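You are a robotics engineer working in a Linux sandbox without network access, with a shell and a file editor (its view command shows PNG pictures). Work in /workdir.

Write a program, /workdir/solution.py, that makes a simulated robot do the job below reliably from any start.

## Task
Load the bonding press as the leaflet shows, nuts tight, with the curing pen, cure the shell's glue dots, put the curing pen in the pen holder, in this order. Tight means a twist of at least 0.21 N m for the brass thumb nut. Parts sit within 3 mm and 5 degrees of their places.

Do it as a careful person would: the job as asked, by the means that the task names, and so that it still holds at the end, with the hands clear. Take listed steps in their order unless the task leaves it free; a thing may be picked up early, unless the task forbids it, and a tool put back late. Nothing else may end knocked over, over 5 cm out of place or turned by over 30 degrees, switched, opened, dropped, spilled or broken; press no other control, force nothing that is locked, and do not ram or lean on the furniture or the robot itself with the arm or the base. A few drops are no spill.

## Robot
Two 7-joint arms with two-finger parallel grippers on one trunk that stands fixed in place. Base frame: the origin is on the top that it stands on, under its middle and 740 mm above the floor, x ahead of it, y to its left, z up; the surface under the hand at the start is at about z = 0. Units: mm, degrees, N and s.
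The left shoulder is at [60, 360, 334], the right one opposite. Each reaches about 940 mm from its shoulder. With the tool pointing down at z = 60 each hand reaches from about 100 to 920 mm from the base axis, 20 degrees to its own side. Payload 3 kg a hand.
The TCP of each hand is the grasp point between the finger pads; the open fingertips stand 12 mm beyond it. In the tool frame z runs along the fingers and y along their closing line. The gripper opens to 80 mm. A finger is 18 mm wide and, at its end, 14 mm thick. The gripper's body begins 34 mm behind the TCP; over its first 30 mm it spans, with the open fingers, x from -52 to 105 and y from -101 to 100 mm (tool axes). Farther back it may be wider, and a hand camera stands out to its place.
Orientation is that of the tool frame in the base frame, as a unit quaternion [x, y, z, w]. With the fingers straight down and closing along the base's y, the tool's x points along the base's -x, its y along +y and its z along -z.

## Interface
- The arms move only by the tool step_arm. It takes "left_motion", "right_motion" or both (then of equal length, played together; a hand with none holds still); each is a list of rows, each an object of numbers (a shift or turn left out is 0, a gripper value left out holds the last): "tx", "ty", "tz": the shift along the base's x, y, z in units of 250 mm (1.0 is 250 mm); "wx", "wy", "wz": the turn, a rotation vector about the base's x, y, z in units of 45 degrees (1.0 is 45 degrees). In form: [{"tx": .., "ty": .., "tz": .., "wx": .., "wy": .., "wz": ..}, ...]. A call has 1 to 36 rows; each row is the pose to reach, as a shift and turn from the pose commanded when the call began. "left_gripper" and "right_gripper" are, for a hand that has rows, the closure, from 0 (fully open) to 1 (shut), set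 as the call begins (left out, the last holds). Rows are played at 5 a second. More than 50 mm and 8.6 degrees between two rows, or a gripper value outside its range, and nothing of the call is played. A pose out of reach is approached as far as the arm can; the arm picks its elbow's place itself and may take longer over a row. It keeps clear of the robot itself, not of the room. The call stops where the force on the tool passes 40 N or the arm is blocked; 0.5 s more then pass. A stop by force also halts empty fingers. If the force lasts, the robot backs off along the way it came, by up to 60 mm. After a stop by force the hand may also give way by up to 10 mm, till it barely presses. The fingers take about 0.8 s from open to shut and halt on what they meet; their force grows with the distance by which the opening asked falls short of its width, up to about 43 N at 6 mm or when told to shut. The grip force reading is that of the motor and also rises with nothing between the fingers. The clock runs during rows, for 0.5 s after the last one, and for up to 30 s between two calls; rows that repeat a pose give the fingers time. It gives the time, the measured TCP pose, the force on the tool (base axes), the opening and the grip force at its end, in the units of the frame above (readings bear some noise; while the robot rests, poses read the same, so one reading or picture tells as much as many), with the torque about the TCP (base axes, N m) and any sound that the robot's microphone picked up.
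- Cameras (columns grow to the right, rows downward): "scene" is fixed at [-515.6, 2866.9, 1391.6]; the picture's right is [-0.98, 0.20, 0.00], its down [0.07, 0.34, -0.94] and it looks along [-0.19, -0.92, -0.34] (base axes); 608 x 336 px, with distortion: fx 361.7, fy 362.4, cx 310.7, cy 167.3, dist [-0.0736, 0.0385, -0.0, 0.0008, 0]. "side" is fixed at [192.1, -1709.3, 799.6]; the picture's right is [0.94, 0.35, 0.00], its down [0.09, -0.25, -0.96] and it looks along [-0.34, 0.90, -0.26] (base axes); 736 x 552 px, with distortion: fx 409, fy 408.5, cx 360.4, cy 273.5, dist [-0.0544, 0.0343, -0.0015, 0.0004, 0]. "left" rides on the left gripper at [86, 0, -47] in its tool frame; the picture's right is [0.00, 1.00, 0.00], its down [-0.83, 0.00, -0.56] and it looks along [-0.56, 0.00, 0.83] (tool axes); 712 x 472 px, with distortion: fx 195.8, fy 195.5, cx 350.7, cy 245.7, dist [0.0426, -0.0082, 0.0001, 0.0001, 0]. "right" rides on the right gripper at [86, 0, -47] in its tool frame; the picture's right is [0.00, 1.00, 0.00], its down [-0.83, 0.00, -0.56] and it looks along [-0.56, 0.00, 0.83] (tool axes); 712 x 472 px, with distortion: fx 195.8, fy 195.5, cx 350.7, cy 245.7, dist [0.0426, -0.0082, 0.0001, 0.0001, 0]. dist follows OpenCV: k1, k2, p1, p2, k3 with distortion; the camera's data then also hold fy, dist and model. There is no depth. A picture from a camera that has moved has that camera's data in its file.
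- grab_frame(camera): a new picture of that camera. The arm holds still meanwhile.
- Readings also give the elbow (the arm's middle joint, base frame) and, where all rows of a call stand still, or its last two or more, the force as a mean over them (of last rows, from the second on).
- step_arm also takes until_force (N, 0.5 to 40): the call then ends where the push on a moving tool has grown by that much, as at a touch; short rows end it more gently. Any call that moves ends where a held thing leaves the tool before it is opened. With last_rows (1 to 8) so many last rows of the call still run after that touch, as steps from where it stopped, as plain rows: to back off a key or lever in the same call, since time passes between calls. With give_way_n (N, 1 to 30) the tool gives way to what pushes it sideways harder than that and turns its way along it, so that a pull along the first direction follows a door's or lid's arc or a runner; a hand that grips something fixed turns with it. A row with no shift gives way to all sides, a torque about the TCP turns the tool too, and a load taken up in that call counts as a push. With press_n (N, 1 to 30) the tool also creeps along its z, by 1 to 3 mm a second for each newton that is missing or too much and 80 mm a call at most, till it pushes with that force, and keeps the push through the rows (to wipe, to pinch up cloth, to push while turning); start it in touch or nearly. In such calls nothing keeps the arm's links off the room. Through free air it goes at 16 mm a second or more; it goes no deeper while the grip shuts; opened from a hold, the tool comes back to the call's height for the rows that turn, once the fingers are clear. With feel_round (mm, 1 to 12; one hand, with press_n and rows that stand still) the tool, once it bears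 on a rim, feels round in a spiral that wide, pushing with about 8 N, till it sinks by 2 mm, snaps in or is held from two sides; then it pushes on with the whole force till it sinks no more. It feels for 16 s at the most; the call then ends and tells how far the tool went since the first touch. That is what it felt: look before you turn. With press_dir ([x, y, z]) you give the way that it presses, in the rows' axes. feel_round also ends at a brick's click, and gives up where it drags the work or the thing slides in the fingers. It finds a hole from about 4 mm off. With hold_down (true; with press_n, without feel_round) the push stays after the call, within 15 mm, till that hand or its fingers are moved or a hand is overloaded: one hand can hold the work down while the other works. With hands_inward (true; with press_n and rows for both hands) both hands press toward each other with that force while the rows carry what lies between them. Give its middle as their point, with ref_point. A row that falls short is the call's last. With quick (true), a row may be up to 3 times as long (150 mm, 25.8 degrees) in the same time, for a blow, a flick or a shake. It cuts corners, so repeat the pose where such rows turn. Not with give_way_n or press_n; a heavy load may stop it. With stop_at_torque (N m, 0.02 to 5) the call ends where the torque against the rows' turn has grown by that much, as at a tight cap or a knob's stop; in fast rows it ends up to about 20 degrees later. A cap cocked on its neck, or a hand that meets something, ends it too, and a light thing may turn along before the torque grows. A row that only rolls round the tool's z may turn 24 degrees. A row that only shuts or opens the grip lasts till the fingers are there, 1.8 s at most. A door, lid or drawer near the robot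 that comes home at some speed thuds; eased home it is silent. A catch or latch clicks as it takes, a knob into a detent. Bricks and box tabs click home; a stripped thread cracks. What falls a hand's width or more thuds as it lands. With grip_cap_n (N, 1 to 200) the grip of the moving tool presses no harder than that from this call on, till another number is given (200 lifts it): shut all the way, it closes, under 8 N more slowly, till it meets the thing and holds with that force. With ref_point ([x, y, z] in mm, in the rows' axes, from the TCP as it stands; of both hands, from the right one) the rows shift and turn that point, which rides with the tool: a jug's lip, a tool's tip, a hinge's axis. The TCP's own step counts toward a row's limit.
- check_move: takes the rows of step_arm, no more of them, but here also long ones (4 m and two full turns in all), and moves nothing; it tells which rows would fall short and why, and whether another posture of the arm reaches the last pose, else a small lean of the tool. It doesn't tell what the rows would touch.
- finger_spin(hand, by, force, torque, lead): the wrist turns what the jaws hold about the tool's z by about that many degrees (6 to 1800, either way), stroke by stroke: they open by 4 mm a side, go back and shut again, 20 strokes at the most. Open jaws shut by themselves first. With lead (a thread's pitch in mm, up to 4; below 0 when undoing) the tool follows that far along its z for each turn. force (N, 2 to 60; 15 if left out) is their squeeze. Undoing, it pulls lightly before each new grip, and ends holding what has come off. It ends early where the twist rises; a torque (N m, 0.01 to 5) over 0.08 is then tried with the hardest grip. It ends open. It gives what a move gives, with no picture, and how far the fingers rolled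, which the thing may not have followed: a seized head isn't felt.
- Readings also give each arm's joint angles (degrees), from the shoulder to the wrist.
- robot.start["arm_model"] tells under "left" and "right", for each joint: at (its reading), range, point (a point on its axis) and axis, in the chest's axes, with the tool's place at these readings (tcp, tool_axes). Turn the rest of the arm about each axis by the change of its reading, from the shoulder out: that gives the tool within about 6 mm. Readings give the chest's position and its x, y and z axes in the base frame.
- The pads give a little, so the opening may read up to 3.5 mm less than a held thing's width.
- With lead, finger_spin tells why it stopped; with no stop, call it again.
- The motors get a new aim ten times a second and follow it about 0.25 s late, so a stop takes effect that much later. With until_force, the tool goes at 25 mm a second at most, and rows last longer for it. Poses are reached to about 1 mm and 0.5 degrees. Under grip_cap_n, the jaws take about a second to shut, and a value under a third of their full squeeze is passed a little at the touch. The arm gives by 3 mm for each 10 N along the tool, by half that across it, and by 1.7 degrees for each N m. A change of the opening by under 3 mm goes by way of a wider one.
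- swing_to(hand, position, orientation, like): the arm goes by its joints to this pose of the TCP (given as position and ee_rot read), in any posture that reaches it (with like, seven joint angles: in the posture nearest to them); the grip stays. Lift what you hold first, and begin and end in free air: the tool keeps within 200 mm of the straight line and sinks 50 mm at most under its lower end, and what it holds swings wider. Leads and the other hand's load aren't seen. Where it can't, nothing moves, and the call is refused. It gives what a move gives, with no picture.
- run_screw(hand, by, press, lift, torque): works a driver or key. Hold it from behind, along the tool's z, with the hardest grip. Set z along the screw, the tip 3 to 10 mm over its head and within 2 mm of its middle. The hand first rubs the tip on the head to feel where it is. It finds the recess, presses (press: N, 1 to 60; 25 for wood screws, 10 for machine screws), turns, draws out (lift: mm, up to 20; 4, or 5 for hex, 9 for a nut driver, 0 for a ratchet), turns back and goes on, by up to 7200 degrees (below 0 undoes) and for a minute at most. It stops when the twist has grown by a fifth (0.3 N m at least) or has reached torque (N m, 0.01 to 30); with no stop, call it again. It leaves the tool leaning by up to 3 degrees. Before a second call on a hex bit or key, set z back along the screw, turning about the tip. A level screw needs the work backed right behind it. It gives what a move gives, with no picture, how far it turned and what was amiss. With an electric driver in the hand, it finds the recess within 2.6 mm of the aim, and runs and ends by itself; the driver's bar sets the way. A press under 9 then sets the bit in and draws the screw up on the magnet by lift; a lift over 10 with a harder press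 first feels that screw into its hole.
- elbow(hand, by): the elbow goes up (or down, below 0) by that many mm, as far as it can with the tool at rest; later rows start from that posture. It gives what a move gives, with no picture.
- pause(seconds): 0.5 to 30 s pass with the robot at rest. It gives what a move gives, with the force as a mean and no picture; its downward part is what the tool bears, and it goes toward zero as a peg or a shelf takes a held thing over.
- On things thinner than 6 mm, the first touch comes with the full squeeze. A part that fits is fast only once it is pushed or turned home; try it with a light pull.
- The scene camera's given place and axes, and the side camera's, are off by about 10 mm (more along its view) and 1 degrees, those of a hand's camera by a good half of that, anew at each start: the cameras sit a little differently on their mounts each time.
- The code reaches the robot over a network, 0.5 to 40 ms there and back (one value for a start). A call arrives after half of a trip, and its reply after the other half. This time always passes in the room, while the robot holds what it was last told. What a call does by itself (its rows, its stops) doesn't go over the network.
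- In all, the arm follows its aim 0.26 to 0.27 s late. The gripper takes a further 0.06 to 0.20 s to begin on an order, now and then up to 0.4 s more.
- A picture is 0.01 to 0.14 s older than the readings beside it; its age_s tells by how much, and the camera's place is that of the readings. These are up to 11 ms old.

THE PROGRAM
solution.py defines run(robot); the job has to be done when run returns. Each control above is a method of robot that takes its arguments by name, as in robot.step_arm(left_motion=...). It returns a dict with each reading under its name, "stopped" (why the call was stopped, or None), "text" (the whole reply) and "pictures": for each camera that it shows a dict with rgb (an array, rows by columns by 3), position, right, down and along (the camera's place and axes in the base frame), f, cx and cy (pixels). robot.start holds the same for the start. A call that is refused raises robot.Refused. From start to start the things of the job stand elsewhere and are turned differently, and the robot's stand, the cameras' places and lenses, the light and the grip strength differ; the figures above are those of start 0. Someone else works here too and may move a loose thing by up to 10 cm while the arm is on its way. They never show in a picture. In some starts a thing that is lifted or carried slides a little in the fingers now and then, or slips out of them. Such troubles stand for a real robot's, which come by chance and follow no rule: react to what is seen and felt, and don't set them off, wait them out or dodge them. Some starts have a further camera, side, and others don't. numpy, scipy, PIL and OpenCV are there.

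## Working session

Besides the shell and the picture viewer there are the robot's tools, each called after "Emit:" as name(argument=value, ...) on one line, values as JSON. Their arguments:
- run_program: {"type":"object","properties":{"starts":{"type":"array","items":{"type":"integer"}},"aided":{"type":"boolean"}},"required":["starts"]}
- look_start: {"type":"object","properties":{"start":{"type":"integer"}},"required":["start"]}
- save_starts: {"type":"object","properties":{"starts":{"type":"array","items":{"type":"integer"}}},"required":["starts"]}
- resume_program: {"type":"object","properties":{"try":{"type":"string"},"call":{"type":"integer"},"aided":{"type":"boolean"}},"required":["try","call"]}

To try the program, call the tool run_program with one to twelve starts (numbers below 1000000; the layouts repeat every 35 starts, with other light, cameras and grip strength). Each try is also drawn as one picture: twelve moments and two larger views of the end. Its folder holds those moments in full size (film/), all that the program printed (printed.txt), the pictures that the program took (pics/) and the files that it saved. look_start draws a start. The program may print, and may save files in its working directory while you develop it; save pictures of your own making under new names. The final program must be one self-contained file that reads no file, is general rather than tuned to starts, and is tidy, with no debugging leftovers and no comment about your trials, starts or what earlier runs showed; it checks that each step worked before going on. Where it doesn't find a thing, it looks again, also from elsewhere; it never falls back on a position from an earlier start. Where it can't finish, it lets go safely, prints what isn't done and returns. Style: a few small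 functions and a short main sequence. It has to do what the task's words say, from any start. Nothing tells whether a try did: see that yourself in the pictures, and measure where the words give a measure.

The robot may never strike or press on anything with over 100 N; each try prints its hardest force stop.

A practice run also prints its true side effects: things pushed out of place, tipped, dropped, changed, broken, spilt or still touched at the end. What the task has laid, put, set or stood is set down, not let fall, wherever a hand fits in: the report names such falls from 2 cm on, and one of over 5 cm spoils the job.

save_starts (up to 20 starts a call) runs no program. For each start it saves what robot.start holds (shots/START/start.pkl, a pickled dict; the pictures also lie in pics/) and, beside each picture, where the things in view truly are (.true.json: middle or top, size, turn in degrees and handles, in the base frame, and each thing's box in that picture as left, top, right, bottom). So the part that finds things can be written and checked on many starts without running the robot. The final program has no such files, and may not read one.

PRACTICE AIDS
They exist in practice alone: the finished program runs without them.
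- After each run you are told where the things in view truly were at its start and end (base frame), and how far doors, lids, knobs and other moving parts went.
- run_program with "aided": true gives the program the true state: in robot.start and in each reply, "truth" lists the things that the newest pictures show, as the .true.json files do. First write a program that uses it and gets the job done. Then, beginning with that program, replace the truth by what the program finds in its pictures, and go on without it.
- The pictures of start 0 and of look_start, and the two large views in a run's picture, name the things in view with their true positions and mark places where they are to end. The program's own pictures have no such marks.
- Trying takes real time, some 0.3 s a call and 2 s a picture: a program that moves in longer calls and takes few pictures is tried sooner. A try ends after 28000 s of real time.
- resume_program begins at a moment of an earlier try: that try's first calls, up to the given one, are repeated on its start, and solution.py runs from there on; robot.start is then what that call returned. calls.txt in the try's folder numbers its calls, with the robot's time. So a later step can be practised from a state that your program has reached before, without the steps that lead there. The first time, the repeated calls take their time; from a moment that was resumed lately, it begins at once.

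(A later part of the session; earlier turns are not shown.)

Emit:
run_program(starts=[124,130,131,136,137,138,139,140,141,142], aided=true)

```text
start 124: the program ran to its end; ended at 1769 s after 989 calls; force stops 0; side effects: none; picture: runs/058_start124/film.png
truly, at the start (base frame, mm): locating pin middle [552.0, 130.0, 16.0], turned 111.0 degrees; grey cover shell middle [348.0, -130.0, 7.0], turned 102.0 degrees; cover glass middle [386.0, 183.0, 16.0], turned -112.0 degrees; black pressure plate middle [252.0, -413.0, 23.0], turned -92.0 degrees; brass thumb nut middle [406.0, -323.0, 7.0], turned 173.0 degrees; curing pen middle [340.0, -470.0, 67.0], turned -90.0 degrees; pen holder top [340.0, -470.0, 6.0], turned -90.0 degrees; leaflet middle [559.0, -137.0, 133.0], turned -91.0 degrees
truly, at the end (base frame, mm): locating pin middle [261.0, -63.0, 70.0], turned 171.0 degrees; locating pin middle [189.0, -136.0, 70.0], turned 34.0 degrees; locating pin middle [262.0, -136.0, 70.0], turned 146.0 degrees; grey cover shell middle [225.0, -100.0, 70.0], turned 90.0 degrees; cover glass middle [225.0, -100.0, 79.0], turned -90.0 degrees; black pressure plate middle [225.0, -99.0, 104.0], turned -90.0 degrees; brass thumb nut middle [225.0, -178.0, 106.0], turned -122.0 degrees; curing pen middle [340.0, -469.0, 67.0], turned -90.0 degrees; pen holder top [340.0, -470.0, 6.0], turned -90.0 degrees
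Trying again: the fingers did not get hold of the locating pin
Trying again: the right hand could not get to [ 52. 179. 112.]
Trying again: the fingers did not get hold of the pressure plate
Trying again: the fingers did not get hold of the pressure plate
Trying again: the pressure plate slipped out of the fingers

start 130: the program ran to its end; ended at 1422 s after 755 calls; force stops 0; side effects: none; picture: runs/058_start130/film.png
truly, at the start (base frame, mm): locating pin middle [371.0, 336.0, 16.0], turned 169.0 degrees; grey cover shell middle [452.0, 103.0, 7.0], turned -99.0 degrees; green display middle [374.0, 517.0, 5.0], turned 113.0 degrees; cover glass middle [471.0, 425.0, 16.0], turned -90.0 degrees; black pressure plate middle [216.0, -214.0, 23.0], turned -13.0 degrees; brass thumb nut middle [366.0, -117.0, 7.0], turned 121.0 degrees; brass thumb nut middle [470.0, -20.0, 7.0], turned 156.0 degrees; curing pen middle [390.0, -220.0, 67.0], turned -90.0 degrees; pen holder top [390.0, -220.0, 6.0], turned -90.0 degrees; leaflet middle [625.0, 179.0, 133.0], turned -93.0 degrees
truly, at the end (base frame, mm): locating pin middle [312.0, 186.0, 70.0], turned -30.0 degrees; locating pin middle [312.0, 114.0, 70.0], turned 6.0 degrees; locating pin middle [238.0, 115.0, 70.0], turned 100.0 degrees; grey cover shell middle [275.0, 150.0, 70.0], turned -90.0 degrees; green display middle [275.0, 150.0, 72.0], turned 90.0 degrees; cover glass middle [275.0, 150.0, 79.0], turned -90.0 degrees; black pressure plate middle [275.0, 151.0, 103.0], turned -90.0 degrees; brass thumb nut middle [275.0, 72.0, 106.0], turned 155.0 degrees; curing pen middle [389.0, -220.0, 67.0], turned -90.0 degrees; pen holder top [390.0, -220.0, 6.0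], turned -90.0 degrees; green valve middle [385.0, -920.0, 24.0], turned -90.0 degrees; throttle plate middle [290.0, -920.0, 6.0], turned -90.0 degrees; blue valve middle [385.0, -975.0, 24.0], turned -90.0 degrees; throttle plate middle [290.0, -975.0, 6.0], turned -90.0 degrees; yellow valve middle [385.0, -1030.0, 24.0], turned -90.0 degrees; throttle plate middle [290.0, -1030.0, 6.0], turned -90.0 degrees
Trying again: the locating pin is not where it was
Trying again: the locating pin is not where it was

start 131: the program ran to its end; ended at 1261 s after 705 calls; force stops 0; side effects: none; picture: runs/058_start131/film.png
truly, at the start (base frame, mm): locating pin middle [490.0, 0.0, 16.0], turned -137.0 degrees; grey cover shell middle [576.0, 313.0, 7.0], turned 90.0 degrees; green display middle [110.0, 55.0, 5.0], turned -140.0 degrees; cover glass middle [455.0, 280.0, 16.0], turned -90.0 degrees; black pressure plate middle [279.0, -236.0, 23.0], turned 177.0 degrees; brass thumb nut middle [317.0, -338.0, 7.0], turned 129.0 degrees; curing pen middle [390.0, -370.0, 67.0], turned -90.0 degrees; pen holder top [390.0, -370.0, 6.0], turned -90.0 degrees; leaflet middle [635.0, -28.0, 133.0], turned -83.0 degrees
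truly, at the end (base frame, mm): locating pin middle [312.0, 36.0, 70.0], turned -165.0 degrees; locating pin middle [312.0, -36.0, 70.0], turned 103.0 degrees; locating pin middle [239.0, -36.0, 70.0], turned -15.0 degrees; grey cover shell middle [275.0, 0.0, 70.0], turned 91.0 degrees; cover glass middle [276.0, 0.0, 79.0], turned -89.0 degrees; black pressure plate middle [275.0, 0.0, 104.0], turned -90.0 degrees; brass thumb nut middle [275.0, -78.0, 106.0], turned 115.0 degrees; curing pen middle [390.0, -370.0, 67.0], turned -89.0 degrees; pen holder top [390.0, -370.0, 6.0], turned -90.0 degrees; green valve middle [385.0, -1070.0, 24.0], turned -90.0 degrees; throttle plate middle [290.0, -1070.0, 6.0], turned -90.0 degrees
Trying again: the fingers did not get hold of the locating pin

start 136: the program ran to its end; ended at 1358 s after 732 calls; force stops 0; side effects: none; picture: runs/058_start136/film.png
truly, at the start (base frame, mm): locating pin middle [446.0, 114.0, 16.0], turned 14.0 degrees; locating pin middle [620.0, 323.0, 16.0], turned -62.0 degrees; locating pin middle [493.0, 123.0, 16.0], turned 15.0 degrees; locating pin middle [520.0, -54.0, 16.0], turned 8.0 degrees; grey cover shell middle [371.0, 489.0, 7.0], turned -73.0 degrees; green display middle [326.0, 394.0, 5.0], turned 6.0 degrees; cover glass middle [418.0, 306.0, 4.0], turned -70.0 degrees; black pressure plate middle [237.0, -160.0, 23.0], turned 127.0 degrees; brass thumb nut middle [411.0, 38.0, 7.0], turned -150.0 degrees; brass thumb nut middle [397.0, 177.0, 7.0], turned 15.0 degrees; curing pen middle [390.0, -270.0, 67.0], turned -90.0 degrees; pen holder top [390.0, -270.0, 6.0], turned -90.0 degrees; leaflet middle [653.0, 73.0, 133.0], turned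 -87.0 degrees
truly, at the end (base frame, mm): locating pin middle [238.0, 136.0, 70.0], turned 56.0 degrees; locating pin middle [238.0, 64.0, 70.0], turned -52.0 degrees; locating pin middle [312.0, 136.0, 70.0], turned 105.0 degrees; locating pin middle [312.0, 64.0, 70.0], turned 68.0 degrees; grey cover shell middle [274.0, 100.0, 70.0], turned -90.0 degrees; cover glass middle [274.0, 99.0, 79.0], turned -90.0 degrees; black pressure plate middle [275.0, 99.0, 104.0], turned 90.0 degrees; brass thumb nut middle [275.0, 22.0, 106.0], turned -70.0 degrees; brass thumb nut middle [275.0, 178.0, 106.0], turned -130.0 degrees; curing pen middle [390.0, -270.0, 67.0], turned -90.0 degrees; pen holder top [390.0, -270.0, 6.0], turned -90.0 degrees; green valve middle [385.0, -970.0, 24.0], turned -90.0 degrees; throttle plate middle [290.0, -970.0, 6.0], turned -90.0 degrees; blue valve middle [385.0, -1025.0, 24.0], turned -90.0 degrees; throttle plate middle [290.0, -1025.0, 6.0], turned -90.0 degrees; yellow valve middle [385.0, -1080.0, 24.0], turned -90.0 degrees
Trying again: the locating pin is not where it was
Trying again: the thumb nut is not where it was

start 137: the program ran to its end; ended at 2251 s after 1263 calls; force stops 2, the hardest at 40 N; side effects: none; picture: runs/058_start137/film.png
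truly, at the start (base frame, mm): locating pin middle [376.0, 51.0, 16.0], turned -106.0 degrees; locating pin middle [484.0, 122.0, 16.0], turned 7.0 degrees; locating pin middle [217.0, 38.0, 7.0], turned 91.0 degrees; locating pin middle [211.0, -161.0, 16.0], turned 114.0 degrees; grey cover shell middle [93.0, 132.0, 7.0], turned -142.0 degrees; green display middle [430.0, -240.0, 5.0], turned -27.0 degrees; cover glass middle [524.0, 35.0, 2.0], turned -95.0 degrees; black pressure plate middle [249.0, -527.0, 23.0], turned 64.0 degrees; brass thumb nut middle [403.0, -480.0, 7.0], turned -24.0 degrees; brass thumb nut middle [412.0, -337.0, 7.0], turned -20.0 degrees; curing pen middle [390.0, -620.0, 67.0], turned -90.0 degrees; pen holder top [390.0, -620.0, 6.0], turned -90.0 degrees; leaflet middle [621.0, -279.0, 133.0], turned -85.0 degrees
truly, at the end (base frame, mm): locating pin middle [238.0, -286.0, 70.0], turned -15.0 degrees; locating pin middle [238.0, -214.0, 70.0], turned -45.0 degrees; locating pin middle [312.0, -214.0, 70.0], turned 33.0 degrees; locating pin middle [312.0, -286.0, 70.0], turned -16.0 degrees; grey cover shell middle [276.0, -250.0, 70.0], turned 89.0 degrees; green display middle [276.0, -249.0, 72.0], turned -91.0 degrees; cover glass middle [273.0, -250.0, 79.0], turned -91.0 degrees; black pressure plate middle [276.0, -250.0, 104.0], turned 90.0 degrees; brass thumb nut middle [275.0, -172.0, 106.0], turned -93.0 degrees; brass thumb nut middle [275.0, -328.0, 106.0], turned 129.0 degrees; curing pen middle [390.0, -621.0, 67.0], turned -90.0 degrees; pen holder top [390.0, -620.0, 6.0], turned -90.0 degrees
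Trying again: the locating pin is not where it was
Trying again: the left hand could not get to [ 312. -286.  118.]
Trying again: the fingers did not get hold of the display
Trying again: the thumb nut slipped out of the fingers

start 138: the program ran to its end; ended at 532 s after 372 calls; force stops 0; side effects: none; picture: runs/058_start138/film.png
truly, at the start (base frame, mm): locating pin middle [221.0, 593.0, 16.0], turned -147.0 degrees; locating pin middle [344.0, 437.0, 16.0], turned 80.0 degrees; locating pin middle [306.0, 577.0, 16.0], turned 34.0 degrees; locating pin middle [440.0, 444.0, 16.0], turned 123.0 degrees; grey cover shell middle [409.0, 344.0, 7.0], turned -136.0 degrees; green display middle [462.0, 627.0, 5.0], turned 179.0 degrees; cover glass middle [455.0, 530.0, 16.0], turned -90.0 degrees; black pressure plate middle [228.0, 9.0, 23.0], turned 172.0 degrees; brass thumb nut middle [388.0, -6.0, 7.0], turned 17.0 degrees; brass thumb nut middle [402.0, 165.0, 7.0], turned 30.0 degrees; curing pen middle [390.0, -120.0, 67.0], turned -90.0 degrees; pen holder top [390.0, -120.0, 6.0], turned -90.0 degrees; leaflet middle [631.0, 311.0, 133.0], turned -80.0 degrees
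truly, at the end (base frame, mm): locating pin middle [239.0, 214.0, 70.0], turned -93.0 degrees; locating pin middle [312.0, 214.0, 70.0], turned 70.0 degrees; locating pin middle [238.0, 286.0, 70.0], turned -26.0 degrees; locating pin middle [311.0, 286.0, 70.0], turned 123.0 degrees; grey cover shell middle [409.0, 344.0, 7.0], turned -136.0 degrees; green display middle [462.0, 627.0, 5.0], turned 179.0 degrees; cover glass middle [455.0, 530.0, 16.0], turned -90.0 degrees; black pressure plate middle [228.0, 9.0, 23.0], turned 172.0 degrees; brass thumb nut middle [388.0, -6.0, 7.0], turned 17.0 degrees; brass thumb nut middle [402.0, 165.0, 7.0], turned 30.0 degrees; curing pen middle [390.0, -120.0, 67.0], turned -90.0 degrees; pen holder top [390.0, -120.0, 6.0], turned -90.0 degrees; green valve middle [385.0, -820.0, 24.0], turned -90.0 degrees; blue valve middle [385.0, -875.0, 24.0], turned -90.0 degrees; yellow valve middle [385.0, -930.0, 24.0], turned -90.0 degrees; throttle plate middle [290.0, -820.0, 6.0], turned -90.0 degrees
Trying again: the locating pin slipped out of the fingers
Trying again: the right hand could not get out of the way
Stopped, since no locating pin is to be found. Not done: loading the locating pins, loading the shell, loading the display, loading the glass, loading the pressure plate, tightening the nuts, curing the glue dots and putting the pen back

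start 139: the program ran to its end; ended at 1249 s after 687 calls; force stops 0; side effects: none; picture: runs/058_start139/film.png
truly, at the start (base frame, mm): locating pin middle [433.0, 195.0, 16.0], turned 97.0 degrees; locating pin middle [323.0, 338.0, 16.0], turned -135.0 degrees; locating pin middle [396.0, -134.0, 16.0], turned 133.0 degrees; grey cover shell middle [399.0, 474.0, 7.0], turned 18.0 degrees; green display middle [432.0, 75.0, 5.0], turned 96.0 degrees; cover glass middle [432.0, 338.0, 14.0], turned -95.0 degrees; black pressure plate middle [195.0, -251.0, 23.0], turned -69.0 degrees; brass thumb nut middle [284.0, -116.0, 7.0], turned -74.0 degrees; brass thumb nut middle [296.0, -170.0, 7.0], turned 140.0 degrees; curing pen middle [390.0, -320.0, 67.0], turned -90.0 degrees; pen holder top [390.0, -320.0, 6.0], turned -90.0 degrees; leaflet middle [650.0, 87.0, 133.0], turned -88.0 degrees
truly, at the end (base frame, mm): locating pin middle [312.0, 86.0, 70.0], turned -3.0 degrees; locating pin middle [238.0, 14.0, 70.0], turned 175.0 degrees; locating pin middle [312.0, 14.0, 70.0], turned 114.0 degrees; grey cover shell middle [274.0, 50.0, 70.0], turned -90.0 degrees; cover glass middle [275.0, 49.0, 79.0], turned -90.0 degrees; black pressure plate middle [275.0, 50.0, 103.0], turned -90.0 degrees; brass thumb nut middle [275.0, -28.0, 106.0], turned 151.0 degrees; curing pen middle [389.0, -321.0, 67.0], turned -90.0 degrees; pen holder top [390.0, -320.0, 6.0], turned -90.0 degrees; green valve middle [385.0, -1020.0, 24.0], turned -90.0 degrees; throttle plate middle [290.0, -1020.0, 6.0], turned -90.0 degrees; blue valve middle [385.0, -1075.0, 24.0], turned -90.0 degrees; throttle plate middle [290.0, -1075.0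, 6.0], turned -90.0 degrees
Trying again: the locating pin is not where it was

start 140: the program ran to its end; ended at 1321 s after 748 calls; force stops 3, the hardest at 40 N; side effects: none; picture: runs/058_start140/film.png
truly, at the start (base frame, mm): locating pin middle [364.0, 172.0, 16.0], turned -74.0 degrees; locating pin middle [388.0, 208.0, 16.0], turned 126.0 degrees; locating pin middle [145.0, 115.0, 16.0], turned -1.0 degrees; locating pin middle [316.0, 431.0, 16.0], turned 7.0 degrees; grey cover shell middle [578.0, 338.0, 7.0], turned 129.0 degrees; green display middle [414.0, 86.0, 5.0], turned 92.0 degrees; cover glass middle [496.0, 326.0, 16.0], turned -93.0 degrees; black pressure plate middle [358.0, -160.0, 23.0], turned -83.0 degrees; brass thumb nut middle [442.0, -109.0, 7.0], turned 150.0 degrees; brass thumb nut middle [385.0, 15.0, 7.0], turned -2.0 degrees; curing pen middle [390.0, -320.0, 67.0], turned -90.0 degrees; pen holder top [390.0, -320.0, 6.0], turned -90.0 degrees; leaflet middle [637.0, 29.0, 133.0], turned -96.0 degrees
truly, at the end (base frame, mm): locating pin middle [312.0, 86.0, 70.0], turned -165.0 degrees; locating pin middle [312.0, 14.0, 70.0], turned 94.0 degrees; locating pin middle [238.0, 86.0, 70.0], turned 49.0 degrees; locating pin middle [238.0, 14.0, 70.0], turned -173.0 degrees; grey cover shell middle [276.0, 49.0, 70.0], turned 90.0 degrees; green display middle [276.0, 50.0, 72.0], turned 89.0 degrees; cover glass middle [275.0, 50.0, 79.0], turned -90.0 degrees; black pressure plate middle [274.0, 50.0, 104.0], turned -90.0 degrees; brass thumb nut middle [275.0, -28.0, 107.0], turned -53.0 degrees; brass thumb nut middle [275.0, 128.0, 105.0], turned 142.0 degrees; curing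 pen middle [390.0, -319.0, 67.0], turned -91.0 degrees; pen holder top [390.0, -320.0, 6.0], turned -90.0 degrees; green valve middle [385.0, -1020.0, 24.0], turned -90.0 degrees; throttle plate middle [290.0, -1020.0, 6.0], turned -90.0 degrees; blue valve middle [385.0, -1075.0, 24.0], turned -90.0 degrees; throttle plate middle [290.0, -1075.0, 6.0], turned -90.0 degrees
Trying again: the glass slipped out of the fingers
Trying again: the thumb nut is not where it was

start 141: the program ran to its end; ended at 1079 s after 581 calls; force stops 0; side effects: none; picture: runs/058_start141/film.png
truly, at the start (base frame, mm): locating pin middle [322.0, 180.0, 16.0], turned -106.0 degrees; locating pin middle [354.0, 215.0, 16.0], turned -32.0 degrees; locating pin middle [407.0, 36.0, 16.0], turned -37.0 degrees; grey cover shell middle [254.0, 514.0, 7.0], turned 31.0 degrees; green display middle [419.0, 154.0, 5.0], turned 2.0 degrees; cover glass middle [440.0, 351.0, 16.0], turned -81.0 degrees; black pressure plate middle [137.0, -143.0, 23.0], turned -69.0 degrees; brass thumb nut middle [471.0, -1.0, 7.0], turned -20.0 degrees; curing pen middle [390.0, -320.0, 67.0], turned -90.0 degrees; pen holder top [390.0, -320.0, 6.0], turned -90.0 degrees; leaflet middle [642.0, 55.0, 133.0], turned -83.0 degrees
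truly, at the end (base frame, mm): locating pin middle [312.0, 14.0, 70.0], turned -106.0 degrees; locating pin middle [238.0, 14.0, 70.0], turned -111.0 degrees; locating pin middle [311.0, 86.0, 70.0], turned 63.0 degrees; grey cover shell middle [275.0, 50.0, 70.0], turned -90.0 degrees; green display middle [274.0, 50.0, 72.0], turned 90.0 degrees; cover glass middle [274.0, 50.0, 79.0], turned -90.0 degrees; black pressure plate middle [275.0, 50.0, 103.0], turned -90.0 degrees; brass thumb nut middle [275.0, -28.0, 106.0], turned 176.0 degrees; curing pen middle [391.0, -319.0, 67.0], turned -90.0 degrees; pen holder top [390.0, -320.0, 6.0], turned -90.0 degrees; green valve middle [385.0, -1020.0, 24.0], turned -90.0 degrees; throttle plate middle [290.0, -1020.0, 6.0], turned -90.0 degrees; blue valve middle [385.0, -1075.0, 24.0], turned -90.0 degrees; throttle plate middle [290.0, -1075.0, 6.0], turned -90.0 degrees

start 142: the program ran to its end; ended at 1282 s after 656 calls; force stops 0; side effects: none; picture: runs/058_start142/film.png
truly, at the start (base frame, mm): locating pin middle [347.0, 423.0, 16.0], turned -41.0 degrees; locating pin middle [457.0, -28.0, 16.0], turned -25.0 degrees; locating pin middle [448.0, -94.0, 16.0], turned 165.0 degrees; grey cover shell middle [419.0, 109.0, 7.0], turned -164.0 degrees; green display middle [372.0, 306.0, 5.0], turned 90.0 degrees; cover glass middle [443.0, 226.0, 16.0], turned -94.0 degrees; black pressure plate middle [458.0, -380.0, 23.0], turned -86.0 degrees; brass thumb nut middle [475.0, -183.0, 7.0], turned -135.0 degrees; curing pen middle [390.0, -420.0, 67.0], turned -90.0 degrees; pen holder top [390.0, -420.0, 6.0], turned -90.0 degrees; leaflet middle [619.0, -6.0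, 133.0], turned -87.0 degrees
truly, at the end (base frame, mm): locating pin middle [238.0, -86.0, 70.0], turned 160.0 degrees; locating pin middle [312.0, -14.0, 70.0], turned -66.0 degrees; locating pin middle [312.0, -86.0, 70.0], turned 155.0 degrees; grey cover shell middle [275.0, -50.0, 70.0], turned -90.0 degrees; cover glass middle [275.0, -50.0, 79.0], turned -90.0 degrees; black pressure plate middle [275.0, -50.0, 103.0], turned 90.0 degrees; brass thumb nut middle [275.0, -128.0, 106.0], turned -129.0 degrees; curing pen middle [390.0, -420.0, 67.0], turned -91.0 degrees; pen holder top [390.0, -420.0, 6.0], turned -90.0 degrees
```

```bash
cd /workdir; cat src/p5_work.py
```

```text
# ---------------------------------------------------------------- handling things

# How a hand stands to look at a place, by merit: its lean, and the slope at which the camera looks ahead.
STANCES = (25, -.2), (45, -.2), (10, .25), (0, .6), (0, 1.)
ASLANT = (0, .6), (0, 1.), (10, .25)
STRAIGHT_DOWN = (10, 0), (25, 0), (45, 0), (0, 0)


def lies_flat(thing):
    return thing.tilt < 4


def can_go_straight(thing):
    """Whether one grip can take a thing to its seat. A plate that has fallen on the press may lie askew."""
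    return thing.kind.is_ready and lies_flat(thing) and not (thing.kind is PLATE and is_on_press(thing))


class Worker:
    """Both hands, and what they know of the bench."""

    def __init__(self, robot):
        self.robot = robot
        self.hands = [Hand(robot, 'left'), Hand(robot, 'right')]
        self.bench = None
        self.failed = []  # the poses at which the fingers did not get hold of a thing
        self.awkward = []  # things as they lay where no hand could take them on from
        self.slid = []  # from where, and on what bearing, things were slid
        self.ways = {}  # the ways to poses that the robot has been asked about
        self.bumps = 0  # how often a hand has met something on its way
        self.amber = dict.fromkeys(DOTS)  # the glue dots that are still to be cured, each with the first views of it

    # Getting about

    def allows(self, hand, poses):
        """Asks the robot whether the arm can follow the poses without meeting itself."""
        if any(pose.is_near(other) for pose, other in product(poses, hand.unreached)):
            return False
        self.clear_way(hand)
        poses = poses if len(poses) <= 36 else [poses[int(k)] for k in np.linspace(0, len(poses) - 1, 36)]
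        try:
            return 'every row is in reach' in self.robot.check_move(**{hand.name + '_motion': hand.rows(poses)})['text']
        except self.robot.Refused:
            return False

    def clear_way(self, hand):
        for other in self.hands:
            if other is not hand and not other.parked:
                self.park(other)

    def park(self, hand):
        rest = hand.unpolar(60 * hand.side, 560, 380, 45 * hand.side, 0)
        hand.follow(self.way(hand, rest) or [hand.pose.at_height(380)])
        if hand.p[2] > HIGH:
            hand.swing_to(rest, AT_REST)
        if hand.error(rest) > 15:
            raise Trouble(f'the {hand.name} hand could not get out of the way')
        hand.parked = True

    def way(self, hand, pose, opening=None):
        """A clear way to a pose; once a hand has met something unknown, as high a one as the arm can take."""
        if self.bench is None:
            return hand.arc(hand.pose, pose)
        plan = partial(route, hand, hand.pose, pose, Room(self.bench), max(opening or 0, hand.width), hand.held)
        for lowest in (HIGH, 200) if self.bumps and min(map(hand.elbow_room, (hand.pose, pose))) > 0 else ():
            if (path := plan(lowest)) and self.allows(hand, path):
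                return path
        return plan()

    def fly(self, hand, pose, opening=None):
        self.clear_way(hand)
        path = self.way(hand, pose, opening)
        hand.parked = False
        if path and not hand.follow(path, rest=1, opening=opening) and 'arm near' not in hand.stopped:
            if hand.held:
                self.check_width(hand)
            self.bumps += 1
            if self.bumps > 4:
                raise GiveUp('something keeps being in the way')
        elif path and hand.error(pose) > 15:
            hand.unreached.append(pose)
        if hand.error(pose) > 15:
            raise Trouble(f'the {hand.name} hand could not get to {pose.p.round()}')

    # Looking

    def look_from(self, hand, pose):
        with suppress(Trouble):  # a picture from short of that pose does as well
            self.fly(hand, pose, 80)
        return hand.look()

    def view_of(self, hand, p, height, swing=0, stances=STANCES):
        """A picture of a place from that far above it, the hand swung round by about so much; None if out of reach."""
        room = Room(self.bench)
        for (lean, slope), extra in product(stances, (0, 25, -25, 55, -55)):
            pose = Pose(p, bearing(p - hand.base) + swing + extra, lean)
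            pose = pose.shifted(height * (UP - slope * heading(pose.yaw)) - pose.rot.apply(CAMERA))
            if hand.slack(pose) > 0 and room(pose, 80) >= 8 and room.shows(p, pose):
                path = route(hand, hand.pose, pose, room, 80)
                if path and self.allows(hand, path):
                    return self.look_from(hand, pose)
        return None

    def views_of(self, p, height, swings, stances=STANCES):
        """Pictures of a place from several sides, by the hand that is at work if it can."""
        views = []
        for hand in sorted(self.hands, key=lambda hand: gap(p, hand.base) + 300 * hand.parked):
            views += [view for swing in swings[len(views):] if (view := self.view_of(hand, p, height, swing, stances))]
        return views

    def survey(self, stations):
        """Pictures of the whole bench from above."""
        views = []
        for hand in self.hands:
            for azimuth, radius, lean in stations:
                views.append(self.look_from(hand, hand.unpolar(azimuth * hand.side, radius, HIGH, 45 * hand.side, lean)))
            if hand.white is None:
                hand.white = bench_colour([view for view in views if view.hand is hand])
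        return views

    def get_bearings(self):
        """Finds the press, calibrates both cameras on it, and finds everything else."""
        for hand in self.hands:
            hand.follow([hand.pose.at_height(max(hand.p[2], HIGH))])
        views = self.survey(STATIONS)
        p, yaw = find_press(views)
        self.bench = Bench(Thing(PRESS, p, turn(yaw)), self.hands)
        self.bench.low += 130  # nothing else is known yet, so keep above the height of the pen
        close = []
        for hand in self.hands[::-1]:
            close += [view for height, swing, first in ((300, 0, 0), (230, -70, 2), (160, 0, 2), (230, 70, 2))
                      if (view := self.view_of(hand, p + UP * DECK, height, swing, STANCES[first:] + STANCES[:first]))]
        p, yaw = calibrate(close + over(views, p), p, yaw)
        self.bench = Bench(Thing(PRESS, p, turn(yaw)), self.hands)
        if not self.bench.take_stock(views):
            views += self.survey(OTHER_STATIONS)
            self.bench = Bench(self.bench.press, self.hands)
            self.bench.take_stock(views)
        if not self.bench.pen_home:
            raise Trouble('the curing pen is not in sight')
        for kind in SEATS:
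            for _ in SEATS[kind][len(self.bench.loose(kind)):]:
                self.find(kind, views, [self.bench.top])

    def find(self, kind, views, charts):
        """Looks closely at what may be a thing of a kind. Where it is one, notes how it lies."""
        guesses = self.bench.spot(kind, views, charts, 2, .6)[:3] + self.bench.dark_patches(kind, views, charts[0])
        for guess in distinct(guesses, 20):
            p = min((at_height(guess.p, chart.level) for chart in charts), key=lambda p: abs(p[2] - guess.p[2]))
            self.bench.things.append(guess)
            close = self.views_of(p, 150, (40, -40)) + self.views_of(p, 110, (40, -40), ASLANT)
            self.bench.things.remove(guess)
            reach = 30 + .6 * guess.kind.solids[0][2]
            things = self.bench.spot(kind, close or views, [Chart(p, (reach, reach), 2)], 1, .9)
            again = measure(guess.kind, p, guess.yaw, close or views)
            if guess.score > 1.4 * guess.kind.sure and again.score > .6 * guess.kind.sure and not (kind is PIN and p[2]):
                things.append(again)
            if things:
                self.bench.things.append(replace(max(things, key=merit), checked=True))
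                return

    def check_seats(self, kind):
        """Looks whether a thing has come to sit in a place that was empty. One that is a little off is pushed home."""
        for _ in range(4):
            seats = self.bench.seats(kind)
            views = self.views_of(np.mean([seat.p for seat in seats], 0), 200 if kind is PEN else 170, (0, 60, -60))
            thing, seat = max(((measure_at(seat, views), seat) for seat in seats), key=lambda pair: pair[0].score)
            if sits_in(thing, seat):
                self.bench.things.append(seat)
                return
            if kind is GLASS:  # it may lean on the pins, too far off for that fit
                thing = max([thing] + [measure(kind, seat.point([0, y, 0]), seat.yaw, views) for y in (-14, 14)], key=merit)
            if not (is_nearly_in(thing, seat) and self.nudge(thing, seat)):
                return

    def check_pins(self):
        """Looks after any pin that no longer stands in its hole."""
        views = self.views_of(self.bench.press.point([0, 0, DECK]), 190, (0,), STRAIGHT_DOWN)
        for pin in self.bench.placed(PIN):
            if has_come_out(pin, views):
                self.find_again(pin)

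    def find_near(self, kind, p, reach=170):
        """Looks for a thing round where it was: in its place, on the bench and on the press."""
        if any(gap(p, seat.p) < 60 for seat in self.bench.seats(kind)):
            self.check_seats(kind)
        if self.bench.lacks(kind):
            views, chart = self.views_of(at_height(p, 0), 270, (0, 60, -60)), Chart(at_height(p, 0), (reach, reach), 2)
            if kind is GLASS and views:
                self.bench.note_racks(views, chart)
            self.find(kind, views, [chart] + self.bench.levels(kind))

    def find_again(self, thing, shift=0):
        self.bench.things.remove(thing)
        self.find_near(thing.kind.upright, thing.p + shift)

    def loose(self, kind):
        """The things of a kind that lie about; looks over the whole bench again if none is known."""
        for stations in OTHER_STATIONS, STATIONS:
            if not self.bench.loose(kind):
                self.find(kind, self.survey(stations), [self.bench.top] + self.bench.levels(kind))
        if not self.bench.loose(kind):
            raise GiveUp(f'no {kind.name} is to be found')
        return self.bench.loose(kind)

    def recheck(self, thing, view):
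        """Measures a thing afresh. If it is gone from its place, looks for it and reports the trouble."""
        kind = thing.kind
        p, rot, score = fit(kind.edges, thing.p, thing.rot, [view], kind.moves, 1.)
        if score > kind.sure and gap(p, thing.p) < 3.5:
            thing.p, thing.rot = p, rot
        elif not (thing.checked and score > kind.sure / 3):
            self.find_again(thing)
            raise Trouble(f'the {kind.name} is not where it was')
        thing.checked = False

    # Taking and setting down

    def way_in(self, hand, pose, opening, room, onward=()):
        """The way down to a pose if the robot says that it can go there, and on from there; else None."""
        key = hand, *np.round([*hand.joints, *pose.p, pose.yaw, pose.lean, opening])
        if key not in self.ways:
            there = route(hand, hand.pose, hover(hand, room, pose, opening), room, opening)
            there = there and there + [pose.shifted(30 * UP), pose]
            self.ways[key] = there if there and self.allows(hand, there) else None
        there = self.ways[key]
        return there if there and (not onward or self.allows(hand, there + onward)) else None

    def has_failed(self, pose):
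        return sum(gap(pose.p, other.p) < 4 and abs(wrap(pose.yaw - other.yaw, 180)) < 25 for other in self.failed) > 1

    def choose(self, thing, goals, holds):
        """The best grip that the robot says it can make, or None."""
        room, refusals = Room(self.bench, [thing]), Counter()
        for _, grip in grips(self.hands, thing, goals, holds, room):
            hand, hold, _, take, put, goal = grip
            taking, putting = (hand, round(take.yaw), take.lean), (hand, round(put.yaw), round(put.lean), goal)
            if refusals[taking] or refusals[putting] > 1 or refusals[hand] > 60 or self.has_failed(take):
                continue
            if not (there := self.way_in(hand, take, hold.wide, room)):
                refusals.update([taking, hand])
                continue
            lifted, over = take.shifted(thing.kind.drop * UP), put.shifted(goal.kind.drop * UP)
            onward = route(hand, lifted, over, room, hold.width, hold.load(thing, take))
            if onward and self.allows(hand, there + [lifted] + onward + [put]):
                return grip
            refusals.update([putting, hand])
        return None

    def aim(self, hand, goal):
        """The best pose in which the hand can bring what it holds to the goal, or None."""
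        for end, planned in (hand.grip.goal, hand.grip.put), (hand.grip.thing, hand.grip.take):
            if goal.kind is end.kind and np.linalg.norm(goal.p - end.p) < 3:
                return pose_for(hand.held, goal, planned.yaw)
        options = puts(hand, hand.held, goal, hand.grip.hold.narrow, Room(self.bench))
        for _, pose in sorted(options, key=lambda option: option[0] + abs(wrap(option[1].yaw - hand.pose.yaw)) / 10):
            path = self.way(hand, pose.shifted(goal.kind.drop * UP))
            if path and self.allows(hand, path + [pose]):
                return pose
        return None

    def bring_over(self, hand, goal):
        if not (pose := self.aim(hand, goal)):
            raise Trouble(f'the {hand.name} hand cannot bring the {goal.kind.name} there')
        if hand.error(pose.at_height(hand.p[2])) > 3:
            self.fly(hand, pose.shifted(goal.kind.drop * UP))

    def close_on(self, hand, pose, hold):
        """Lowers the open fingers round a thing and shuts them; False, with the hand clear again, if they miss it."""
        hand.follow([pose.shifted(30 * UP), pose.shifted(22 * UP)], speed=25)
        hand.settle(pose.shifted(22 * UP))
        if hand.follow([pose.shifted(1.5 * UP)], speed=5, until_force=6) and hand.settle(pose):
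            hand.set_opening(0)
            if -3.5 < hand.width - hold.width < 1.5:
                return True
        self.let_go(hand, hold.wide)
        self.failed.append(pose)
        return False

    def take(self, grip):
        """Looks once more, grips the thing and lifts it."""
        hand, hold, thing, planned = grip[:4]
        self.fly(hand, hover(hand, Room(self.bench, [thing]), planned, hold.wide), hold.wide)
        yaw = thing.yaw
        if thing.kind.edges:
            self.recheck(thing, hand.look())
        pose = hold.pose(thing, planned.yaw + wrap(thing.yaw - yaw, 180) * bool(hold.turns), planned.lean)
        if not self.close_on(hand, pose, hold):
            self.find_again(thing)
            raise Trouble(f'the fingers did not get hold of the {thing.kind.name}')
        hand.held, hand.grip = hold.load(thing, hand.pose), grip
        self.bench.things.remove(thing)
        hand.follow([pose.shifted(thing.kind.drop * UP)], speed=8)
        self.check_width(hand)

    def let_go(self, hand, opening):
        if not hand.set_opening(opening):
            raise Trouble(f'the fingers of the {hand.name} hand did not open')
        hand.held = None
        hand.follow([hand.pose.shifted(12 * UP)], speed=6)
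        hand.follow([hand.pose.shifted(45 * UP)], speed=25)

    def has_lost(self, hand):
        return hand.width < hand.grip.hold.width - 4.5 or 'left the' in (hand.stopped or '')

    def check_width(self, hand):
        if self.has_lost(hand):
            raise Trouble(f'the {hand.held.kind.name} slipped out of the fingers')

    def check_hold(self, hand):
        """Measures how far a held thing has slid down in the fingers."""
        self.check_width(hand)
        load, kind = hand.held.out_of(hand), hand.held.kind
        if not kind.then:
            places = [load.p - slip * UP for slip in (0, 4, 8)]
            p, _, score = best_fit(IN_HAND.get(kind, kind.edges), places, [load.rot], [hand.look()], RISE, 1.)
            if score > kind.sure / 2 and abs(p[2] - load.p[2]) > 1.3:
                hand.held = replace(load, p=p).within(hand)

    def is_down(self, hand, goal):
        def low_enough():
            return hand.held.out_of(hand).taken_as(goal.kind).p[2] < goal.p[2] + goal.kind.play

        self.check_width(hand)
        if not low_enough():
            self.check_hold(hand)
        return low_enough()

    def lower(self, hand, goal):
        """Lowers a held thing till it bears. Where it sticks, presses; where it lands on a rim, feels for the way in."""
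        self.check_hold(hand)
        pose = pose_for(hand.held, goal, hand.pose.yaw)
        start = pose.shifted((goal.kind.entry if goal.placed else 8) * UP)
        hand.follow([start], speed=12)
        hand.settle(start, .35)
        end = pose.at_height(max(pose.p[2] - 6, RIM_CLEAR if goal.kind is DISPLAY and goal.placed else 0))
        hand.follow([end], speed=2.5, until_force=4)
        for options in [{'press_n': 7}, {'press_n': 10, 'feel_round': 4}][:1 + goal.placed]:
            if self.is_down(hand, goal):
                return True
            hand.step([{}] * 6, press_dir=[0, 0, -1], **options)
        return self.is_down(hand, goal) or not goal.placed

    def carry(self, hand, goal):
        """Takes a held thing to its goal and lowers it there."""
        self.bring_over(hand, goal)
        height = hand.p[2]
        for _ in range(2):
            if self.lower(hand, goal):
                return
            hand.follow([hand.pose.at_height(height)], speed=10)
        raise Trouble(f'the {goal.kind.name} would not go into its place')

    def set_down(self, hand, goal):
        self.carry(hand, goal)
        self.let_go(hand, hand.grip.hold.narrow)
        self.bench.things.append(goal)

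    def put_back(self, hand):
        """Sets a held thing down on the bench, where it came from if that can be; the pen goes into its holder."""
        origin = hand.grip.thing
        goals = self.bench.seats(PEN) if origin.kind.upright is PEN else [] if is_on_press(origin) else [origin]
        goals += free_spots(self.bench, origin, origin.kind)
        self.set_down(hand, next((goal for goal in goals if self.aim(hand, goal)), origin))

    def slide(self, thing, shift):
        """Bears on a thing with the fingertips and slides it; False where no hand can."""
        room = Room(self.bench, [thing])
        for hand, opening, pose in islice(touches(self.hands, thing, shift, room), 200):
            if self.way_in(hand, pose, opening, room, [pose.shifted(shift / 2), pose.shifted(shift)]):
                self.fly(hand, hover(hand, room, pose, opening), opening)
                if not thing.placed:
                    self.recheck(thing, hand.look())
                hand.follow([pose.shifted(30 * UP), pose.shifted(22 * UP)], speed=25)
                hand.settle(pose.shifted(22 * UP), 1.)
                hand.follow([pose.shifted(-12 * UP)], speed=3, until_force=2)
                steps = int(np.linalg.norm(shift) / 4) + 1
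                for count in np.diff([*range(0, steps, 33), steps]):
                    path = [hand.pose.shifted(shift * max(k, 0) / steps) for k in range(-2, count + 1)]
                    hand.step(hand.rows(path), press_n=11, press_dir=[0, 0, -1])
                hand.follow([hand.pose.shifted(40 * UP)], speed=12)
                return True
        return False

    def nudge(self, thing, seat):
        """Brings home a thing that is a little off its place: the pen by its top, others under the fingertips."""
        shift = at_height(seat.p - thing.p, 0)
        if thing.kind is not PEN:
            return self.slide(replace(thing, placed=True), shift + heading(bearing(shift)))
        if grip := self.choose(replace(thing, rot=turn(bearing(shift))), [seat], [HOLDS[PEN][0]._replace(turns=(0, 180))]):
            self.fly(grip.hand, grip.take.shifted(40 * UP), grip.hold.wide)
            if self.close_on(grip.hand, grip.take, grip.hold):
                grip.hand.follow([grip.take.shifted(shift)], speed=3, rest=2)
                self.let_go(grip.hand, grip.hold.wide)
        return bool(grip)

    def stopovers(self, thing, kind, holds):
        """Places where a thing can be set down as a kind and easily be taken on from, the best first."""
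        room, prices = Room(self.bench, [thing]), {}
        spots = [spot for spot in free_spots(self.bench, thing, kind)
                 if not any(other.kind is kind and gap(other.p, spot.p) < 30 for other in self.awkward)]
        for spot in dict.fromkeys(grip.goal for _, grip in grips(self.hands, thing, spots, holds, room)):
            goals = self.bench.seats(kind.upright) if kind.is_ready else turned_about(kind.then, spot.p)
            goals += self.bench.placed(PIN) * (kind is LYING_PIN)
            prices |= {spot: price for price, _ in grips(self.hands, spot, goals, HOLDS[kind], room)[:1]}
            if len(prices) > 11:
                break
        return sorted(prices, key=prices.get)

    def move_aside(self, thing, kind, holds):
        """Sets a thing down on a stopover, as its own kind or rolled over into the next; False where no hand can."""
        if not (grip := lies_flat(thing) and self.choose(thing, self.stopovers(thing, kind, holds), holds)):
            return False
        self.take(grip)
        self.set_down(grip.hand, grip.goal)
        grip.goal.checked = bool(kind.then)
        if kind is not thing.kind and kind.edges:
            self.find_again(grip.goal)
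        return True

    def slide_out(self, thing):
        """Slides a thing that can't topple to where it can be gripped, on a way not yet tried; False where no hand can."""
        room = Room(self.bench, [thing])
        options = slides(self.bench, self.hands, thing) if thing.kind.solids[0][4] < 20 else []
        tried = [way for p, way in self.slid if gap(p, thing.p) < 8]
        options = sorted(options, key=lambda option: sum(abs(wrap(bearing(option[0]) - way)) < 40 for way in tried))
        for share, (shift, ways) in product((1, .5), options[:40]):
            if any(self.way_in(hand, pose, hold.wide, room) for _, hand, hold, pose in ways) and self.slide(thing, share * shift):
                self.slid.append((thing.p, bearing(shift)))
                self.find_again(thing, .7 * share * shift)
                return True
        return False

    def bring_out(self, thing):
        """Rolls a fallen thing over, or moves a thing to where it is more easily taken; False where no hand can."""
        kind = thing.kind
        if not kind.is_ready and self.move_aside(thing, kind.then, HOLDS[kind]):
            return True
        self.awkward.append(thing)
        if self.move_aside(thing, kind, all_holds(kind)) or self.slide_out(thing):
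            return True
        if kind is GLASS and not lies_flat(thing) and thing.tilt < 15:  # gripped as if it lay level with its lower edge
            lower = min(thing.point([0, y, 0])[2] for y in (29, -29))
            thing.p, thing.rot, thing.checked = at_height(thing.p, lower), turn(thing.yaw), True
            return self.move_aside(thing, kind, HOLDS[kind])
        return False

    def swap_for(self, thing, hole):
        """For a fallen pin that can't be brought to a hole: a grip that moves another pin there, out of one that it can reach."""
        if thing.kind is not LYING_PIN or thing in self.awkward or len(self.awkward) > 30:
            return None
        self.awkward.append(thing)
        seated = self.bench.placed(PIN)
        self.bench.things.append(hole)
        later = self.choose(thing, seated, HOLDS[LYING_PIN])
        self.bench.things.remove(hole)
        if later:
            later.goal.checked = True
        return later and self.choose(later.goal, [hole], HOLDS[PIN])

    def pick_for(self, goals):
        """Takes up a thing of the goals' kind, in a grip that will do for one of them."""
        kind, stuck = goals[0].kind, 0
        for _ in range(10):
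            self.ways.clear()
            if kind is not PEN and len(self.bench.seats(kind)) < len(goals):
                raise Trouble(f'the {kind.name} turned up in its place')
            for thing in sorted(self.loose(kind), key=lambda thing: (thing.kind is kind, gap(thing.p, self.bench.press.p))):
                if grip := can_go_straight(thing) and self.choose(thing, goals, HOLDS[thing.kind]) or self.swap_for(thing, goals[0]):
                    self.take(grip)
                    return grip
                if self.bring_out(thing):
                    break
            else:
                if not any(map(self.bring_out, in_the_way(self.bench, self.hands, thing))):
                    if (stuck := stuck + 1) > 2:
                        break
                    self.find_again(thing)
        raise GiveUp(f'no hand can get at the {kind.name}')

    def recover(self):
        """Puts back what a hand still holds, or looks for what it has lost."""
        for hand in self.hands:
            if hand.held and self.has_lost(hand):
                kind, p, hand.held = hand.held.kind.upright, hand.p, None
                hand.follow([hand.pose.shifted(40 * UP)], speed=15)
                known = len(self.bench.things)
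                self.find_near(kind, p)
                for thing in self.bench.things[known:]:  # what has fallen into its place is taken up and set down properly
                    thing.placed = thing.placed and not self.choose(thing, [thing], HOLDS[kind])
            elif hand.held:
                self.put_back(hand)
                self.find_again(self.bench.things[-1])

    def finish(self):
        """Lets go of anything that is still held, and takes the hands out of the way."""
        for hand in self.hands:
            with suppress(Trouble, GiveUp):
                if hand.held and not self.has_lost(hand):
                    self.put_back(hand)
            with suppress(Trouble):
                if hand.held:
                    hand.follow([hand.pose.at_height(0)], speed=5, until_force=3)
                    self.let_go(hand, hand.grip.hold.narrow)
                if not hand.parked:
                    self.park(hand)
```

```bash
cd /workdir; ls | tail -30; ls runs 2>/dev/null | tail -12; ./lg 058_start138 | tail -60 | cut -c1-220
```

```text
t_dot.py
t_dot2.py
t_feas.py
t_hold.py
t_inhand.py
t_lean.py
t_lp.py
t_lp2.py
t_ly.py
t_ly2.py
t_ly3.py
t_mem.py
t_pale.py
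t_pin.py
t_pin2.py
t_pin3.py
t_pin4.py
t_pin5.py
t_press.py
t_shot.py
t_sl.py
t_stock.py
t_sv.out
t_sv.py
t_touch.py
t_why.py
t_wide.py
tab.py
todo
v
057_start134
057_start135
058_start124
058_start130
058_start131
058_start136
058_start137
058_start138
058_start139
058_start140
058_start141
058_start142
  411   -> [<pin [609.5 887.7   0. ] s0.18 m0.46>] 
  411   -> [] 
  411   -> [] 
  411   -> [] 
  411   -> [] 
  411   -> [] 
  411   -> [] 
  411   -> [] 
  411   -> [] 
  411   -> [] 
  411   -> [] 
  411   -> [] 
  411   -> [] 
  411   -> [<pin [229.5 -25.4  18. ] y85.1 s0.31 m0.94>] 
  411   -> [] 
  411   -> [] 
  411   -> [] 
  411   -> [] 
  411   -> [] 
  411   -> [] 
  411   -> [] 
  411  dark_patches pin [#50 #51 #52 #53 #54 #55]
  411   -> [<pin [163. 852.   0.]>] 
  430   -> [] 
  430   -> [] 
  430   -> [] 
  455   -> [] 
  455   -> [] 
  455   -> [] 
  471   -> [] 
  471   -> [] 
  471   -> [] 
  471  survey [[45 330 20] [18 480 15] [0 330 20] [-14 480 15] [-45 520 15] [-40 330 20]]
  488   STOP l (192.8,78.7,331.1 y-65 l20) F [0.1, -0.5, -0.3]  left hand out of reach, approached as far as the arm can: row 5 (row 5: the arm would meet the robot's bod
  515   -> [#76 #77 #78 #79 #80 #81] 
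  515   -> [] 
  515   -> [] 
  515   -> [] 
  515   -> [] 
  515   -> [] 
  515   -> [] 
  515   -> [] 
  515   -> [] 
  515   -> [] 
  515   -> [] 
  515   -> [] 
  515   -> [] 
  515   -> [] 
  515   -> [] 
  515   -> [] 
  515   -> [] 
  515   -> [] 
  515   -> [] 
  515   -> [] 
  515   -> [] 
  515   -> [] 
  515  dark_patches pin [#76 #77 #78 #79 #80 #81]
  515   -> [] 
  515  !! load no pin is to be found
  532 END 459
```

```bash
cd /workdir; grep -n "!!\|slipped\|out of the way" runs/058_start138/printed.txt | head; ./lg2 058_start138 215 400 200 | head -120
```

```text
1:Trying again: the locating pin slipped out of the fingers
2:Trying again: the right hand could not get out of the way
 217 -> width 12.7 force 22.4
 221 SOUND heard: thud
 221 STOP l (302.7,310.1,144.5 y-69 l50) F [-0.6, 0.5, -0.2] 20 : the held thing left the tool 
 221 !! load the pin slipped out of the fingers
 222 find_near pin [302.7 310.1 144.5]
 263 -> KNOWN fallen_pin<pin [310.5 380.5 0. ] y-112.9 s0.59 m0.00> TRUE ((310.0, 381.0, 7.0), 157.0, 90, (-2.0, 16.0))
 263 load pin
 263 choose <pin [310.5 380.5 0. ] y-112.9 s0.59 m0.00> [<pin [238.5 214. 54. ]>] []
 263 move_aside <pin [310.5 380.5 0. ] y-112.9 s0.59 m0.00> fallen pin []
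 263 choose <pin [310.5 380.5 0. ] y-112.9 s0.59 m0.00> [<pin [370. -270. 0.] y-30.0>] []
 263 -> [l w22 (310.5,380.5,16.2 y67 l50)->(370.0,-270.0,16.2 y150 l50)] 
 270 -> <pin [310.5 380.3 0. ] y-109.7 s0.59 m0.00>TRUE[310.0, 381.0, 7.0] y157.0 t90 z[-2.0, 16.0]
 283 -> width 13.2 force 22.5
 294 -> #47 w13.2 held [-11.7 -0. 10.5] centre [371. -268.4 35.9] TRUE[312.0, 214.0, 70.0] y70.0 t0 z[54.0, 85.0]
 300 STOP l (370.0,-269.9,15.2 y150 l50) F [-0.8, 0.0, 0.5] 6 : 
 300 -> True (370.0,-269.9,15.2 y150 l50) F[-0.8, 0.0, 0.5]
 304 choose <pin [370. -270. 0.] y-30.0> [<pin [238.5 214. 54. ]>] []
 316 -> [r w30 (378.7,-275.0,16.2 y-30 l50)->(230.5,209.4,79.5 y30 l-40)] 
 321 -> <pin [369.9 -270.3 0. ] y-25.1>TRUE[371.0, -270.0, 7.0] y-121.0 t90 z[-3.0, 17.0]
 335 -> width 12.9 force 21.6
 342 -> #48 w12.9 held [-5.9 -0. 19.2] centre [237.6 213.2 109.6] TRUE[238.0, 286.0, 70.0] y-26.0 t0 z[54.0, 85.0]
 349 STOP r (230.1,209.3,80.2 y30 l-40) F [-0.1, -0.4, 0.4] 8 : 
 349 -> True (230.1,209.3,80.2 y30 l-40) F[-0.1, -0.4, 0.4]
 352 -> <pin [239.6 214.2 54. ] s0.60 m0.00> off [1.1 0.1 0. ] TRUE[239.0, 214.0, 70.0] y-93.0 t0 z[54.0, 85.0]
 352 find_near pin [238.5 214. 54. ]
 356 STOP r (364.8,-140.9,199.0 y-8 l-40) F [0.7, -0.2, 1.9] (row 14: meets the robot's body; short by 7.0 mm and 1.0 degrees) [-12.6, -37.2, 62.9, 173.8, -17.4, 2.6, 76.4]
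 357 STOP r (364.8,-140.5,199.1 y-8 l-40) F [0.4, 0.8, -0.6] (row 1: meets the robot's body; short by 42.0 mm and 4.0 degrees) [-12.5, -37.2, 62.8, 173.8, -17.4, 2.8, 76.4]
 357 !! find_near the right hand could not get out of the way
 357 !! load the right hand could not get out of the way
 357 load pin
 357 survey [[60 300 25] [30 400 10] [5 500 5] [-20 270 30] [-30 470 5] [-60 400 15]]
```

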